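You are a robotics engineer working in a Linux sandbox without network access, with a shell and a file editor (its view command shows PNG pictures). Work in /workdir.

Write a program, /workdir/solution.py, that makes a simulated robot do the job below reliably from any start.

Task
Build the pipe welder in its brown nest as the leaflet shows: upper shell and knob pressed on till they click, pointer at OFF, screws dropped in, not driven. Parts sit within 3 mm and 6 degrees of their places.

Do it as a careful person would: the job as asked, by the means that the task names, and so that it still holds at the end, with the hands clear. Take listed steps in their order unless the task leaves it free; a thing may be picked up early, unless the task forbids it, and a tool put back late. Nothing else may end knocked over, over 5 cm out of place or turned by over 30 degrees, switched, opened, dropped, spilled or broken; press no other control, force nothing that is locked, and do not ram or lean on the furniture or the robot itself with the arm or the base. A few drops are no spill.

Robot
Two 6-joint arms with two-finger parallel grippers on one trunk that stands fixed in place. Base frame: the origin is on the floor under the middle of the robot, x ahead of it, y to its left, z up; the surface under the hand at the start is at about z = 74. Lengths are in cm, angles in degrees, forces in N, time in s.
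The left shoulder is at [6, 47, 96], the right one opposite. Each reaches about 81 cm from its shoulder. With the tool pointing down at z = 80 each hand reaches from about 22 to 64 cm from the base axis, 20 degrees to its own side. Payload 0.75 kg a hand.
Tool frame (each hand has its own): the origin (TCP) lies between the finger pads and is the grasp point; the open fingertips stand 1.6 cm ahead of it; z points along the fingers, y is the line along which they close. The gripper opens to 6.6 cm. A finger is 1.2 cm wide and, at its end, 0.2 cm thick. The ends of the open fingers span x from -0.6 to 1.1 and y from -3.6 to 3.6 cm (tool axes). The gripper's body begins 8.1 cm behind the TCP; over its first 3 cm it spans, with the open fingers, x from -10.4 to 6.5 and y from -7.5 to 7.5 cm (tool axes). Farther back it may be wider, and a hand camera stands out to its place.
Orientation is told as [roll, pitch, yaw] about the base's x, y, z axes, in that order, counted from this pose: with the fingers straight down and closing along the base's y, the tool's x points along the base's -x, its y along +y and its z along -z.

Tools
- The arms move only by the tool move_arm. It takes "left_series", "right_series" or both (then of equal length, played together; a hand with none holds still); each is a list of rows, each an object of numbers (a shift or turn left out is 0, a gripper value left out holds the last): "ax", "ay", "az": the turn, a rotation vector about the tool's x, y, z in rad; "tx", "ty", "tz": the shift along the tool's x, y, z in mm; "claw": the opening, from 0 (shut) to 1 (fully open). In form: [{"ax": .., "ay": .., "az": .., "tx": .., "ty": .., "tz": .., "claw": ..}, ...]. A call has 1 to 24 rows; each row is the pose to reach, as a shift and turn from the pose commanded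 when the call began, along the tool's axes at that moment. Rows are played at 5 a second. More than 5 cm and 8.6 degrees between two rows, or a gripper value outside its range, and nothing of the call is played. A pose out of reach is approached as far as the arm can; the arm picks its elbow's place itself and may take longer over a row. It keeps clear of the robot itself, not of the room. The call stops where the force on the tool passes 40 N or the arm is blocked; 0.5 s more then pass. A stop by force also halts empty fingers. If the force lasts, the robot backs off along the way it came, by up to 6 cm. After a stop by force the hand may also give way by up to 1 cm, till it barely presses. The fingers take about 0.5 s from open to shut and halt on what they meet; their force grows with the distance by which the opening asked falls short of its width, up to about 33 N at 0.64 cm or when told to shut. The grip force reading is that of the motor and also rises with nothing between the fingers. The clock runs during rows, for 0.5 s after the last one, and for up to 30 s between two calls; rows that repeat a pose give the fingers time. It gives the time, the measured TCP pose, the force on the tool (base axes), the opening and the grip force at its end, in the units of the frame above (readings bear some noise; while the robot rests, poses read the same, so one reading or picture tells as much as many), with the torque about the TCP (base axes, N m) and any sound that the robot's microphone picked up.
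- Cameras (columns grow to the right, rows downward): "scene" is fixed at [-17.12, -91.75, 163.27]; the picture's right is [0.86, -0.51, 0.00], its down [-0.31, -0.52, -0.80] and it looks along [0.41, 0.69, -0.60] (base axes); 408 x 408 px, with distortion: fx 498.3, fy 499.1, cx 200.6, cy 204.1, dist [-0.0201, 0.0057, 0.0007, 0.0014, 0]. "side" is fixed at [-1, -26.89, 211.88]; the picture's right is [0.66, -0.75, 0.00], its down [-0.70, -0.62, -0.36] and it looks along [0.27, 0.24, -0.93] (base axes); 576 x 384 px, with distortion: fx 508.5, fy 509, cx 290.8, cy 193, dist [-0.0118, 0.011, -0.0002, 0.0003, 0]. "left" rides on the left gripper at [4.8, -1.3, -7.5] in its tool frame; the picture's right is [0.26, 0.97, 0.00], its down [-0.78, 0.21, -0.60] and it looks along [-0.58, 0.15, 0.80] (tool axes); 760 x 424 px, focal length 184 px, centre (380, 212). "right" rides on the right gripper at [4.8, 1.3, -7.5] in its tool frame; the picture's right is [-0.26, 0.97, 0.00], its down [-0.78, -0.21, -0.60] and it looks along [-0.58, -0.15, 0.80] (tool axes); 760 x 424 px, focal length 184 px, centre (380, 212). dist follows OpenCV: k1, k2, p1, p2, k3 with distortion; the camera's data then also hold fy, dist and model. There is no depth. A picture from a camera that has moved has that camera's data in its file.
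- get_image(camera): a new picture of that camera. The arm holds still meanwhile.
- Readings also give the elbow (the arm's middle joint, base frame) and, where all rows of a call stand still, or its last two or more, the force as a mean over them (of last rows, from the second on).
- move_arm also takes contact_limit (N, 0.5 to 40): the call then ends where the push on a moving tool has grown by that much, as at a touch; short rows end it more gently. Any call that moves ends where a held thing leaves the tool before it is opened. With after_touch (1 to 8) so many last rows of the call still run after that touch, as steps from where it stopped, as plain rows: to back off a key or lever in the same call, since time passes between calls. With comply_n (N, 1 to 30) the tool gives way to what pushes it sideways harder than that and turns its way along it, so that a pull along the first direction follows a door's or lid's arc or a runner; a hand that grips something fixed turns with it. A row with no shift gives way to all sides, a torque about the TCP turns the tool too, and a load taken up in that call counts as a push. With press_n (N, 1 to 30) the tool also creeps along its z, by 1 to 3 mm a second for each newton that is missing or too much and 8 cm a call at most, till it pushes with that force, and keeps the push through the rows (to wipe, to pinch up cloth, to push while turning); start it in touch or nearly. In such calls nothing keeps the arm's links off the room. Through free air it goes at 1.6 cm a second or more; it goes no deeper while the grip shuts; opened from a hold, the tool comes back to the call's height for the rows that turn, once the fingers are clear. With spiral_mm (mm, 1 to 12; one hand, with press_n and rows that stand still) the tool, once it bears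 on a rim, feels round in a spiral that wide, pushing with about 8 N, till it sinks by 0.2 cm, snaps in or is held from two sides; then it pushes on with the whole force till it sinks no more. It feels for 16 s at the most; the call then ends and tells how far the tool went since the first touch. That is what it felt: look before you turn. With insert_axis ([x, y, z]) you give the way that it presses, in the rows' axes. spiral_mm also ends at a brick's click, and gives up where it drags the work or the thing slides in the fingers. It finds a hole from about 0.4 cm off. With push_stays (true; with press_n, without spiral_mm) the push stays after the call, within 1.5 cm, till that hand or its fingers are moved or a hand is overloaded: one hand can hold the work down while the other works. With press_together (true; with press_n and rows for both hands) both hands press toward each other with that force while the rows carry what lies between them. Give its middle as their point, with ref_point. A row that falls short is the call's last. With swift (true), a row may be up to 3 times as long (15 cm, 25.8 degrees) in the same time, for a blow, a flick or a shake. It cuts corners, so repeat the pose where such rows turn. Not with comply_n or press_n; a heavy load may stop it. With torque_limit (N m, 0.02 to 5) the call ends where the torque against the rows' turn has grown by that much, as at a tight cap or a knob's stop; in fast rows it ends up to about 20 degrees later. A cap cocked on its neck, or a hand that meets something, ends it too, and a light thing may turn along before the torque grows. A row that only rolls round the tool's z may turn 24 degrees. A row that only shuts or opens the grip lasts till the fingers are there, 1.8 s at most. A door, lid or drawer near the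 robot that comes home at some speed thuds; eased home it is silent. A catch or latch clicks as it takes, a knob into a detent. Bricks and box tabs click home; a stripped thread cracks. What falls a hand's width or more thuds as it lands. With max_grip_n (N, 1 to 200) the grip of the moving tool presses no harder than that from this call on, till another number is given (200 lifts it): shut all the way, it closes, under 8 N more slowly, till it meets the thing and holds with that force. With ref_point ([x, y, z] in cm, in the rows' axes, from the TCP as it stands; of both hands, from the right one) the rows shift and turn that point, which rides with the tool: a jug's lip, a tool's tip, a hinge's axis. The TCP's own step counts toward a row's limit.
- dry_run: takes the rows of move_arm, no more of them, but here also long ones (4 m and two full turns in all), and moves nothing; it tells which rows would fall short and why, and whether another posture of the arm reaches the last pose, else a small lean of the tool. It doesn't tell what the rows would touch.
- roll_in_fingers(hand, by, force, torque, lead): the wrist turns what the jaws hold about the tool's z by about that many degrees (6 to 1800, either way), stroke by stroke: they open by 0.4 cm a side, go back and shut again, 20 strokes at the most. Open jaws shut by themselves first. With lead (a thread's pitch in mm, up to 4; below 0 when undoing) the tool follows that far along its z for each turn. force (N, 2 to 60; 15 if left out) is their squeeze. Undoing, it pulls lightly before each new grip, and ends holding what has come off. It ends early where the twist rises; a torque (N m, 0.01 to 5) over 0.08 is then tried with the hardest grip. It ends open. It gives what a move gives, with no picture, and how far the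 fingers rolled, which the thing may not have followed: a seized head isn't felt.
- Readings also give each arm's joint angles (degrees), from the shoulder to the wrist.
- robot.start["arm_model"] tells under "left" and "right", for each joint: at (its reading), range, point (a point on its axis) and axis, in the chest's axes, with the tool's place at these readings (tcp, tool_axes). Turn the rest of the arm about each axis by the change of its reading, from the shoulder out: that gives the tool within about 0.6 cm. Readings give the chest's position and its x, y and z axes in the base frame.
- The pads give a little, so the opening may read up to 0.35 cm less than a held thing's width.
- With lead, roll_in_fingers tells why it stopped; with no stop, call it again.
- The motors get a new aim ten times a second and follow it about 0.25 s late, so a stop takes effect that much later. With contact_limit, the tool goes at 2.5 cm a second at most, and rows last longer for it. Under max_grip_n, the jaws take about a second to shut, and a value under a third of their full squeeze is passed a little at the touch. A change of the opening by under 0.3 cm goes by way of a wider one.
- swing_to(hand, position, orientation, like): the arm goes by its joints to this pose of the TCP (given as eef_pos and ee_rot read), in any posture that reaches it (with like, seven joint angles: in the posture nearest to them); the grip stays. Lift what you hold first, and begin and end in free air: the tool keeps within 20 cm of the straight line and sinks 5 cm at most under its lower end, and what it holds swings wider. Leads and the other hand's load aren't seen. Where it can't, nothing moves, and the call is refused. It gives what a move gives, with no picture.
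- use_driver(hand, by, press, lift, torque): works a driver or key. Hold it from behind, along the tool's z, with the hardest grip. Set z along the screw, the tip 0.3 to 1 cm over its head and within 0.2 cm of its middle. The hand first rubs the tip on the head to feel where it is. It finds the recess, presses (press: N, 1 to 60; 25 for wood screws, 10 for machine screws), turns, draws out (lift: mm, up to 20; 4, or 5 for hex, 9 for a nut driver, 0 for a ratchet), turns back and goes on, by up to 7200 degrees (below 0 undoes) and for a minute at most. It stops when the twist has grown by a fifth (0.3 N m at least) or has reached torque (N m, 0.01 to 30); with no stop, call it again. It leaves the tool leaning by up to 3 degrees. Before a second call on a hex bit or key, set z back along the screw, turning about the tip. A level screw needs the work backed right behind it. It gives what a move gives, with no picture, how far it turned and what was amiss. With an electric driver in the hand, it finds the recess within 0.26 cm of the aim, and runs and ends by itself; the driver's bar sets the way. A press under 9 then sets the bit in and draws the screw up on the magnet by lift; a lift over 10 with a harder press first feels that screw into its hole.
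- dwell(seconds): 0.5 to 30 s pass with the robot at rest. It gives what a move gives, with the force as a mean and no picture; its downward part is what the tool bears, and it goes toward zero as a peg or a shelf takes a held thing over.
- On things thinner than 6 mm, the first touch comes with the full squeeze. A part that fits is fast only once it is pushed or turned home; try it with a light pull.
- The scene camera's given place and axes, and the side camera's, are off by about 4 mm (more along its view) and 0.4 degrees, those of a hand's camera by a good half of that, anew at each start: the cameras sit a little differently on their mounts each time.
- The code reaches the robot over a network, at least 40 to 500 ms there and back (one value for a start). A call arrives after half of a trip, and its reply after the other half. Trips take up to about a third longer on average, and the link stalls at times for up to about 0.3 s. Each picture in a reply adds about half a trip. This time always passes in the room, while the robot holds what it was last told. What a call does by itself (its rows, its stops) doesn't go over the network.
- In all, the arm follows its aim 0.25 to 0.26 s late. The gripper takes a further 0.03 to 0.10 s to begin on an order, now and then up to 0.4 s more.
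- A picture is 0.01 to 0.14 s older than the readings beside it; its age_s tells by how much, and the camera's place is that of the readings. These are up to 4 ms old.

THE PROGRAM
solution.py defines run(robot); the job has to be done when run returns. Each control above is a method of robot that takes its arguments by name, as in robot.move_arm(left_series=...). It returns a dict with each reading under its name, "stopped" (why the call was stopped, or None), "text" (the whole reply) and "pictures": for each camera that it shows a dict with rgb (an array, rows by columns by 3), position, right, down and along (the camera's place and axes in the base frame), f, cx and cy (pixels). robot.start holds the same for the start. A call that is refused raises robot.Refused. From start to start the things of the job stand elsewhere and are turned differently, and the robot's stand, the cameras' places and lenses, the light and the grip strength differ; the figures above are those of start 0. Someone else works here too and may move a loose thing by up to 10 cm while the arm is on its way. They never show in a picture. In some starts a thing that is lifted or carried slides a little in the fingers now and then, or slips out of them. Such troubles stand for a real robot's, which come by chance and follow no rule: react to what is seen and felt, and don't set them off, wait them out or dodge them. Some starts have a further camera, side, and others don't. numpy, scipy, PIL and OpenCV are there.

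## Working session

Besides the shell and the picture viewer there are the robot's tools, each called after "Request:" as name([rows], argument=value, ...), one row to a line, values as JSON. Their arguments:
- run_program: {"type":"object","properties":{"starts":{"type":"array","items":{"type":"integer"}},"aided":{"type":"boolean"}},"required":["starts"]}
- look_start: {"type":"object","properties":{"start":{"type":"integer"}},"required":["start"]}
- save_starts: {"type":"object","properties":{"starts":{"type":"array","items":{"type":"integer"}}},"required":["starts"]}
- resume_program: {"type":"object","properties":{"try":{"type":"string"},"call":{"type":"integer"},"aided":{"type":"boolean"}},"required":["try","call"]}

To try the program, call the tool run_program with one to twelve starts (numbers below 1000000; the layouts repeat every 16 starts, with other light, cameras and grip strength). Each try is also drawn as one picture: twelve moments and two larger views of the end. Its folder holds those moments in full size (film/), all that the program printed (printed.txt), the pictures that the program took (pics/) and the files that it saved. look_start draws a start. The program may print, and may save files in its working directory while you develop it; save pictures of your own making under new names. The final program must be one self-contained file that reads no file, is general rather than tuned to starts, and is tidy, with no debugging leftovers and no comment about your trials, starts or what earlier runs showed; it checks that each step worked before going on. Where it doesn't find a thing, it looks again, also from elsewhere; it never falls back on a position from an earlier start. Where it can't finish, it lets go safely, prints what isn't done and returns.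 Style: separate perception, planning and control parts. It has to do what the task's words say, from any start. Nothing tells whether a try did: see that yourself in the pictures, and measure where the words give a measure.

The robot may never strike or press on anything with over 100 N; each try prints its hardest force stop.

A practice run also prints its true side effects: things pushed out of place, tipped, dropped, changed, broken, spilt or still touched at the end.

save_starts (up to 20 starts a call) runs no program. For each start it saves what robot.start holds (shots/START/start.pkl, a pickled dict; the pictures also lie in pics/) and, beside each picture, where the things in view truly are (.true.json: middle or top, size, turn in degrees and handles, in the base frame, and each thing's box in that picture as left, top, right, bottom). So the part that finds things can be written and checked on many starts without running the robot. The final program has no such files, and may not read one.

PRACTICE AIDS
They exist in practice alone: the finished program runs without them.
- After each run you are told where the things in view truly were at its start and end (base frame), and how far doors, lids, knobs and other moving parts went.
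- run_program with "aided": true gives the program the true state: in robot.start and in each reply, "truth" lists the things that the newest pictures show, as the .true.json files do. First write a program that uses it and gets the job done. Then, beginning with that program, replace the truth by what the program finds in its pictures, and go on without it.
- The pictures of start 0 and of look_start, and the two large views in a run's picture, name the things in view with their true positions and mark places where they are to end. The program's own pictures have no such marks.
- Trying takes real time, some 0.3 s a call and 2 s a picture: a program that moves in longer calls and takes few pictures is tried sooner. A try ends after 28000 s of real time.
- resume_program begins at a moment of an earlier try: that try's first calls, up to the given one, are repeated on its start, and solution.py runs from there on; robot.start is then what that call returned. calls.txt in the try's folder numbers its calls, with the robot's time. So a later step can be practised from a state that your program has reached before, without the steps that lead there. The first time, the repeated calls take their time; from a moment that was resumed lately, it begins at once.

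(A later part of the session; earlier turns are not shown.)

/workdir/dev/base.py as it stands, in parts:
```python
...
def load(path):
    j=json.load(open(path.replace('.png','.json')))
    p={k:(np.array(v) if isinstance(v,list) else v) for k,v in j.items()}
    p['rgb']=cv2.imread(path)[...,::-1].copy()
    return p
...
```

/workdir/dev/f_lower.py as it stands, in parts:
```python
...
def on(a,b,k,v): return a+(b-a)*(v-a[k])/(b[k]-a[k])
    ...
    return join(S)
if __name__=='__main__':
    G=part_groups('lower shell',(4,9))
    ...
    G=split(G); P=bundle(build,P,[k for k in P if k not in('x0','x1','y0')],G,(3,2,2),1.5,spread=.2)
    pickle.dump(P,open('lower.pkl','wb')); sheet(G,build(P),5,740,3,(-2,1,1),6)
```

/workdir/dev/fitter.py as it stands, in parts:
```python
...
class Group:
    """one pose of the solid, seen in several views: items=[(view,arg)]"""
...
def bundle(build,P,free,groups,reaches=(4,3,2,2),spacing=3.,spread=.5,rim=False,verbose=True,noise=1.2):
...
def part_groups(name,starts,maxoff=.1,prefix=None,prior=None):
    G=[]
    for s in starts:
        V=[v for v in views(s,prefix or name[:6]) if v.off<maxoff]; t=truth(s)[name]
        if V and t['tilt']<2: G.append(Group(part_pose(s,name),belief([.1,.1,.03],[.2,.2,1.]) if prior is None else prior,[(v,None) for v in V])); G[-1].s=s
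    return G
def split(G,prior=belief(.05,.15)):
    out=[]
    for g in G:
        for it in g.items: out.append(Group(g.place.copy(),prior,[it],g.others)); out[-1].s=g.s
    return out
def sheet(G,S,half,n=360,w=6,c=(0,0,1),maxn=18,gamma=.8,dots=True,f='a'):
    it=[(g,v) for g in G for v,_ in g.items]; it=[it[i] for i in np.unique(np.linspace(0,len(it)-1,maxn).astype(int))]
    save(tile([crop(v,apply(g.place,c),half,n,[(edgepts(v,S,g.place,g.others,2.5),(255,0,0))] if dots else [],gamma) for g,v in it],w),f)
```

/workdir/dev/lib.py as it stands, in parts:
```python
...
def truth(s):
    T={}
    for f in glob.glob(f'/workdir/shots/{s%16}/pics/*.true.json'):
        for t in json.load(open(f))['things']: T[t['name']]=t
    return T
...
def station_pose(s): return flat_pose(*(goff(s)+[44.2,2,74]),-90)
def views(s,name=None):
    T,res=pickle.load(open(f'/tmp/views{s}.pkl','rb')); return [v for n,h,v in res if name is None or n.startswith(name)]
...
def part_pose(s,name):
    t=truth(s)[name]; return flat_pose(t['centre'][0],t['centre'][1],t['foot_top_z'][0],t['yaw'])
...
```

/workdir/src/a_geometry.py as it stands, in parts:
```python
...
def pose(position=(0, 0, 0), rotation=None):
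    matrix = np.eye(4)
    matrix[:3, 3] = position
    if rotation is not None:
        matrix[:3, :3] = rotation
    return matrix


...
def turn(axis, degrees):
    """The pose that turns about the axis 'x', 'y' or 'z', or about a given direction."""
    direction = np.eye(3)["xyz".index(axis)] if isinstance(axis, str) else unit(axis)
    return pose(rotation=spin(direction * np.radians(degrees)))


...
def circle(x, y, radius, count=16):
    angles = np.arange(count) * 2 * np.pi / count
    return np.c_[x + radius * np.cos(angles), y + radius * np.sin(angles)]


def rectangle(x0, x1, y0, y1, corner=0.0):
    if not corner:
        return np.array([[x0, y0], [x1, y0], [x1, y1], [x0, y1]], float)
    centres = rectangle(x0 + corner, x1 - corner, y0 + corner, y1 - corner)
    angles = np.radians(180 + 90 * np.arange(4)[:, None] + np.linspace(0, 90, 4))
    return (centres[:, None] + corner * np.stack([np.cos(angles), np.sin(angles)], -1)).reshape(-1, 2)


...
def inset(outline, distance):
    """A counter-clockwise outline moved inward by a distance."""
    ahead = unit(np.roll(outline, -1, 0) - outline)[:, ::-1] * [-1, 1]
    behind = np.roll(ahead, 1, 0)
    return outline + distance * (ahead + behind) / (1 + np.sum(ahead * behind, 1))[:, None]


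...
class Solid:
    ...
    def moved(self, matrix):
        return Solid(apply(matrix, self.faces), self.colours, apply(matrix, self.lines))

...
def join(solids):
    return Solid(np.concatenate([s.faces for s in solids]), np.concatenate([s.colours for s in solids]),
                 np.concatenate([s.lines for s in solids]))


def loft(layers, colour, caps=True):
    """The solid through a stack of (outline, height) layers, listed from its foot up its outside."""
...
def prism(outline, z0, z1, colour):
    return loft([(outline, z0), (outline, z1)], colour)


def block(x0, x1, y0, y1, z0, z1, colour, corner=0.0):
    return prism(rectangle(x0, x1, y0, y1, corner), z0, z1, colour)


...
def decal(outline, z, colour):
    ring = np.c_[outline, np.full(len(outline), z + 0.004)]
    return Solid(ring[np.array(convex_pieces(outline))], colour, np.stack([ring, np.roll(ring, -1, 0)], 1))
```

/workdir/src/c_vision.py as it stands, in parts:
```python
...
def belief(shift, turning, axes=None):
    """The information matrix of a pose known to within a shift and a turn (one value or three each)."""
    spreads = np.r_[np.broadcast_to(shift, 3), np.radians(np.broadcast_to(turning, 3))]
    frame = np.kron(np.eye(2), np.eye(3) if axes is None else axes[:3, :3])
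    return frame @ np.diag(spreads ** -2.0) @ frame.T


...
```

View /workdir/v/a.png

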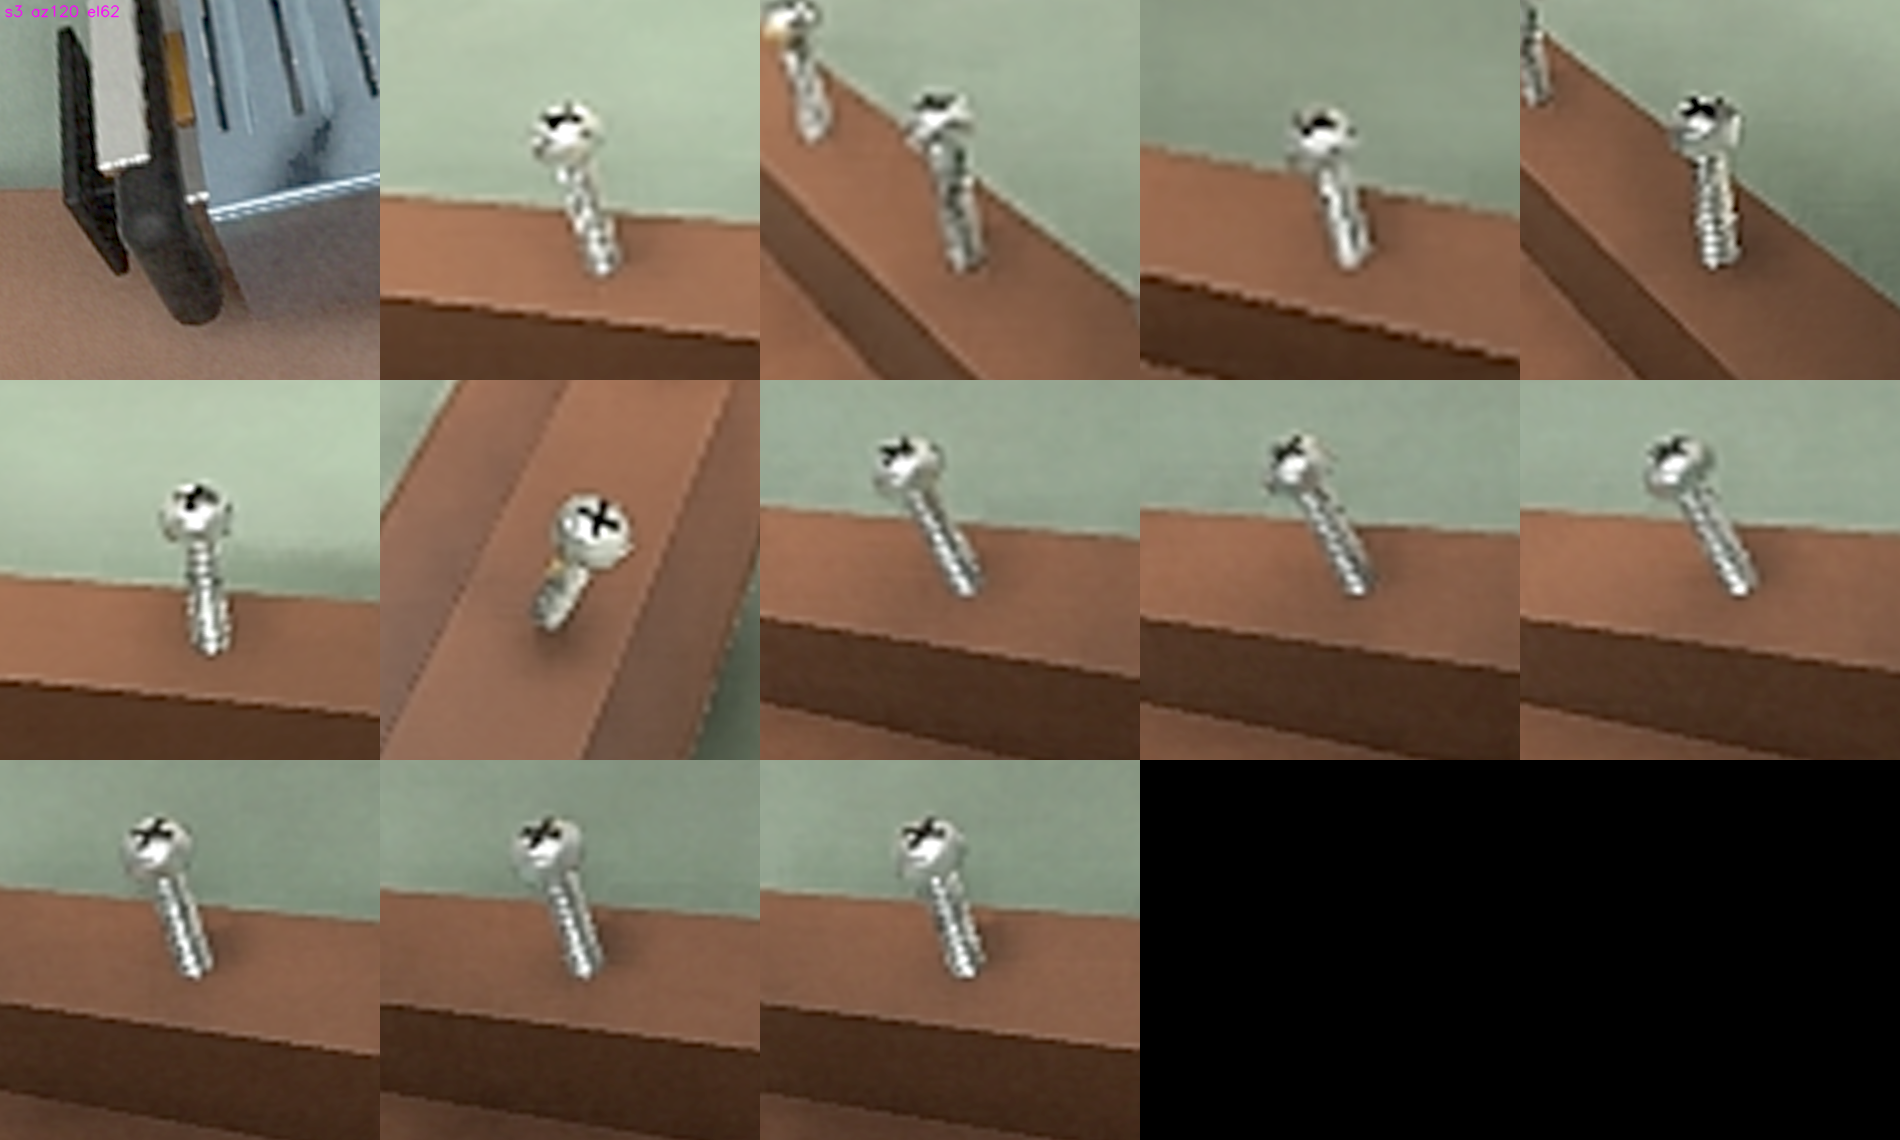

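```bash
cd /workdir/dev; cat > f_big.py <<'E'
from fitter import *
import f_lower
DK=(45,45,47); D=(60,35,12)
PH=dict(p0=1.0,p1=2.6,tx=-8.55,ty=.55,ux=-7.8,uy=1.3,vx=-3.3,vy=2.6,b0=1.55,b1=6.5,by=2.7,bz=3.6,f0=6.7,f1=7.6,fy=2.68,fz0=.1,fz1=3.45,fc=.4,w0=7.3,w1=7.9,wy=1.65,wz=3.55,n=1.25,nz0=.9,nz1=2.7,g0=8.3,g1=8.55,gy=1.65,gz0=.5,gz1=3.1,h0=-7.3,h1=-4.1,h2=-.7,hr=.47,rx=2.5,ry=2.2,s0=4.15,s1=5.15,s2=6.15,sw=.08,sy=1.5)
def heater(P,_=None):
    half=[(P['b0'],P['vy']),(P['vx'],P['vy']),(P['ux'],P['uy']),(P['tx'],P['ty'])]; o=np.array(half+[(x,-y) for x,y in half[::-1]])
    BL=(95,130,160)
    S=[prism(o,P['p0'],P['p1'],STEEL),block(P['b0'],P['b1'],-P['by'],P['by'],0,P['bz'],BL),
       prism(rectangle(-P['fz1'],-P['fz0'],-P['fy'],P['fy'],P['fc']),P['f0'],P['f1'],DK).moved(turn('y',90)),
       block(P['w0'],P['w1'],-P['wy'],P['wy'],P['wz']-.15,P['wz'],STEEL),block(P['f1'],P['g0'],-P['n'],P['n'],P['nz0'],P['nz1'],DK),block(P['g0'],P['g1'],-P['gy'],P['gy'],P['gz0'],P['gz1'],DK)]
    S+=[decal(circle(P[k],0,P['hr'],12),P['p1'],(70,70,65)) for k in('h0','h1','h2')]
    S+=[decal(rectangle(P[k]-P['sw'],P[k]+P['sw'],-P['sy'],P['sy']),P['bz'],(50,55,60)) for k in('s0','s1','s2')]
    return join(S)
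PL=pickle.load(open('lower.pkl','rb'))
PU={k:PL[k] for k in PL if k[0] in'xy' or k[:2] in('bx','by')}; PU.update(top=1.9,rb=.75,l0=-.72,l1=3.85,l2=1.05,l3=2.62,kx=-4.97,ky=-2.8,kr=.37,hr=.19,h0=4.11,h1=1.51,hz=.7,i0=1.69,i1=3.28,iz=.65,r0=4.15,r1=2.56,rz=.65)
def upper(P,_=None):
    o=[np.array([P['x%d'%i],P['y%d'%i]]) for i in range(13)]; pts=[];rep=[];z=[]; N={0:(1,'h'),8:(1,'i'),10:(0,'r')}
    for i in range(13):
        pts.append(o[i]);rep.append(1);z.append(0)
        if i in N:
            k,n=N[i]; pts+=[f_lower.on(o[i],o[i+1],k,P[n+'0']),f_lower.on(o[i],o[i+1],k,P[n+'1'])];rep+=[2,2];z+=[0,P[n+'z'],P[n+'z'],0]
    pts=np.array(pts); R=lambda d:np.repeat(inset(pts,d),rep,0); b=P['rb']; t=P['top']; o=np.array(o)
    S=[loft([(R(0),np.array(z)),(R(0),t-b)],YELLOW,False),loft([(inset(o,b*(1-np.cos(a))),t-b+b*np.sin(a)) for a in np.radians([0,30,60,90])],YELLOW,False),decal(inset(o,b),t-.004,YELLOW)]
    S+=[decal(rectangle(P['l0'],P['l1'],P['l2'],P['l3']),t+.01,(70,68,70)),decal(circle(P['kx'],P['ky'],P['kr'],12),t,D)]
    S+=[decal(circle(P['bx%d'%i],P['by%d'%i],P['hr'],10),t,D) for i in(1,4)]
    return join(S)
if __name__=='__main__':
    out=[]
    G=[]
    for s in(9,4,3):
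        t=truth(s)['heater unit']; V=[v for v in views(s,'heater') if v.off<.1]; p=part_pose(s,'heater unit'); gr=(BENCH_TOP+STATION).moved(station_pose(s))
        if s!=9: p=pose(t['centre'],p[:3,:3])@turn('y',t['tilt'])@pose((0,0,-1.8))
        g=Group(p,belief(.05,.3) if s==9 else belief(.6,4),[(v,None) for v in V],gr); g.s=s; G.append(g)
    bundle(heater,PH,[],G,(12,8,5,3),2.); print([g.support for g in G]); G=[g for g in G if g.support>.3]
    P=bundle(heater,PH,list(PH),G,(5,4,3,2),2.,spread=.2); G=split(G); P=bundle(heater,P,list(P),G,(3,2,2),1.5,spread=.2); PH=P
    sheet(G,heater(P),6,500,4,(4,0,2),12,f='a')
    G=part_groups('upper shell',(4,9))
    for g in G: g.others=BENCH_TOP.at(40,0,74)
    P=bundle(upper,PU,[],G,(5,3),2.); P=bundle(upper,P,[k for k in P if k not in('bx1','by1','by4')],G,(5,4,3),2.,spread=.2); G=split(G); P=bundle(upper,P,[k for k in P if k not in('bx1','by1','by4')],G,(3,2,2),1.5,spread=.2)
    sheet(G,upper(P),7,500,4,(-1,1,1),12,f='b'); pickle.dump((PH,P),open('big.pkl','wb'))
E
time python f_big.py | grep -v '^reach [1-9]*[458] '
```

```text
reach 12 n 22900 support 0.627 rms 1.265
reach 3 n 23287 support 0.400 rms 0.513
[np.float64(0.5118629644294682), np.float64(0.556678931821769), np.float64(0.21213086728037772)]
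reach 3 n 13637 support 0.695 rms 0.317
reach 2 n 13606 support 0.663 rms 0.277
p0=1.005(0.02) p1=2.568(0.02) tx=-8.487(0.04) ty=0.689(0.01) ux=-7.986(0.04) uy=1.296 vx=-3.207(0.04) vy=2.589 b0=1.591(0.03) b1=6.475(0.04) by=2.693 bz=3.482(0.02) f0=6.465(0.04) f1=7.519(0.04) fy=2.684 fz0=0.024(0.06) fz1=3.505(0.02) fc=0.457(0.03) w0=7.161(0.04) w1=7.830(0.04) wy=1.577 wz=3.512(0.02) n=1.065(0.05) nz0=0.900(0.20) nz1=2.649(0.03) g0=8.257(0.04) g1=8.502(0.04) gy=1.666 gz0=0.500(0.20) gz1=3.015(0.03) h0=-7.308(0.04) h1=-4.103(0.04) h2=-0.718(0.04) hr=0.451 rx=2.500(0.20) ry=2.200(0.20) s0=4.097(0.04) s1=5.100(0.03) s2=6.101(0.03) sw=0.078 sy=1.473
reach 3 n 17722 support 0.737 rms 0.272
reach 2 n 17769 support 0.731 rms 0.219
reach 2 n 17691 support 0.728 rms 0.222
p0=0.996(0.02) p1=2.555(0.01) tx=-8.492(0.01) ty=0.687 ux=-7.997(0.02) uy=1.292 vx=-3.219(0.02) vy=2.590 b0=1.596(0.01) b1=6.483(0.02) by=2.694 bz=3.471(0.01) f0=6.470(0.02) f1=7.531(0.02) fy=2.681 fz0=0.000(0.05) fz1=3.482(0.02) fc=0.435(0.03) w0=7.170(0.02) w1=7.838(0.02) wy=1.594 wz=3.511(0.02) n=0.952(0.04) nz0=0.900(0.20) nz1=2.629(0.03) g0=8.284(0.02) g1=8.526(0.02) gy=1.664 gz0=0.500(0.20) gz1=2.986(0.02) h0=-7.313(0.01) h1=-4.114(0.01) h2=-0.718(0.01) hr=0.453 rx=2.500(0.20) ry=2.200(0.20) s0=4.102(0.01) s1=5.106(0.02) s2=6.106(0.02) sw=0.076 sy=1.482
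reach 3 n 9535 support 0.631 rms 0.406
reach 3 n 9111 support 0.733 rms 0.322
x0=-7.000(0.01) y0=5.533(0.01) x1=-7.023 y1=-4.552(0.05) x2=-6.731(0.03) y2=-5.343(0.01) x3=-2.824(0.01) y3=-5.471 x4=-2.658(0.01) y4=-0.528(0.04) x5=-2.112(0.03) y5=0.454(0.04) x6=-1.260(0.04) y6=1.008 x7=6.319(0.03) y7=0.982 x8=6.943(0.01) y8=1.278(0.02) x9=7.001(0.01) y9=3.645(0.02) x10=5.858(0.03) y10=4.392 x11=-1.776(0.02) y11=4.537 x12=-2.644(0.02) y12=5.446 bx0=-4.732(0.20) by0=4.908(0.20) bx2=-6.234(0.20) by2=-4.822(0.20) bx3=-3.369(0.20) by3=-4.945(0.20) bx4=5.258(0.01) top=1.932 rb=0.790 l0=-0.712 l1=3.876 l2=1.050 l3=2.638 kx=-4.960(0.01) ky=-2.783 kr=0.372 hr=0.185 h0=4.110(0.20) h1=1.510(0.20) hz=0.700(0.20) i0=1.625(0.16) i1=3.291(0.18) iz=0.657(0.18) r0=4.154(0.19) r1=2.615(0.02) rz=0.486(0.04)
reach 3 n 12205 support 0.787 rms 0.270
reach 2 n 12265 support 0.771 rms 0.220
reach 2 n 12309 support 0.769 rms 0.221
x0=-7.001 y0=5.533 x1=-7.008 y1=-4.541(0.04) x2=-6.691(0.02) y2=-5.344 x3=-2.827 y3=-5.475 x4=-2.665 y4=-0.525(0.03) x5=-2.121(0.03) y5=0.458(0.03) x6=-1.262(0.03) y6=1.012 x7=6.297(0.03) y7=0.986 x8=6.930(0.01) y8=1.275(0.01) x9=6.975(0.01) y9=3.636(0.01) x10=5.825(0.02) y10=4.397 x11=-1.770(0.02) y11=4.532 x12=-2.661(0.02) y12=5.449 bx0=-4.732(0.20) by0=4.908(0.20) bx2=-6.234(0.20) by2=-4.822(0.20) bx3=-3.369(0.20) by3=-4.945(0.20) bx4=5.236 top=1.952 rb=0.790 l0=-0.715 l1=3.864 l2=1.047 l3=2.633 kx=-4.948 ky=-2.781 kr=0.371 hr=0.182 h0=4.110(0.20) h1=1.510(0.20) hz=0.700(0.20) i0=1.545(0.16) i1=3.289(0.18) iz=0.649(0.18) r0=4.154(0.20) r1=2.593(0.02) rz=0.588(0.04)
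real	0m6.007s
user	0m5.662s
sys	0m0.309s
```

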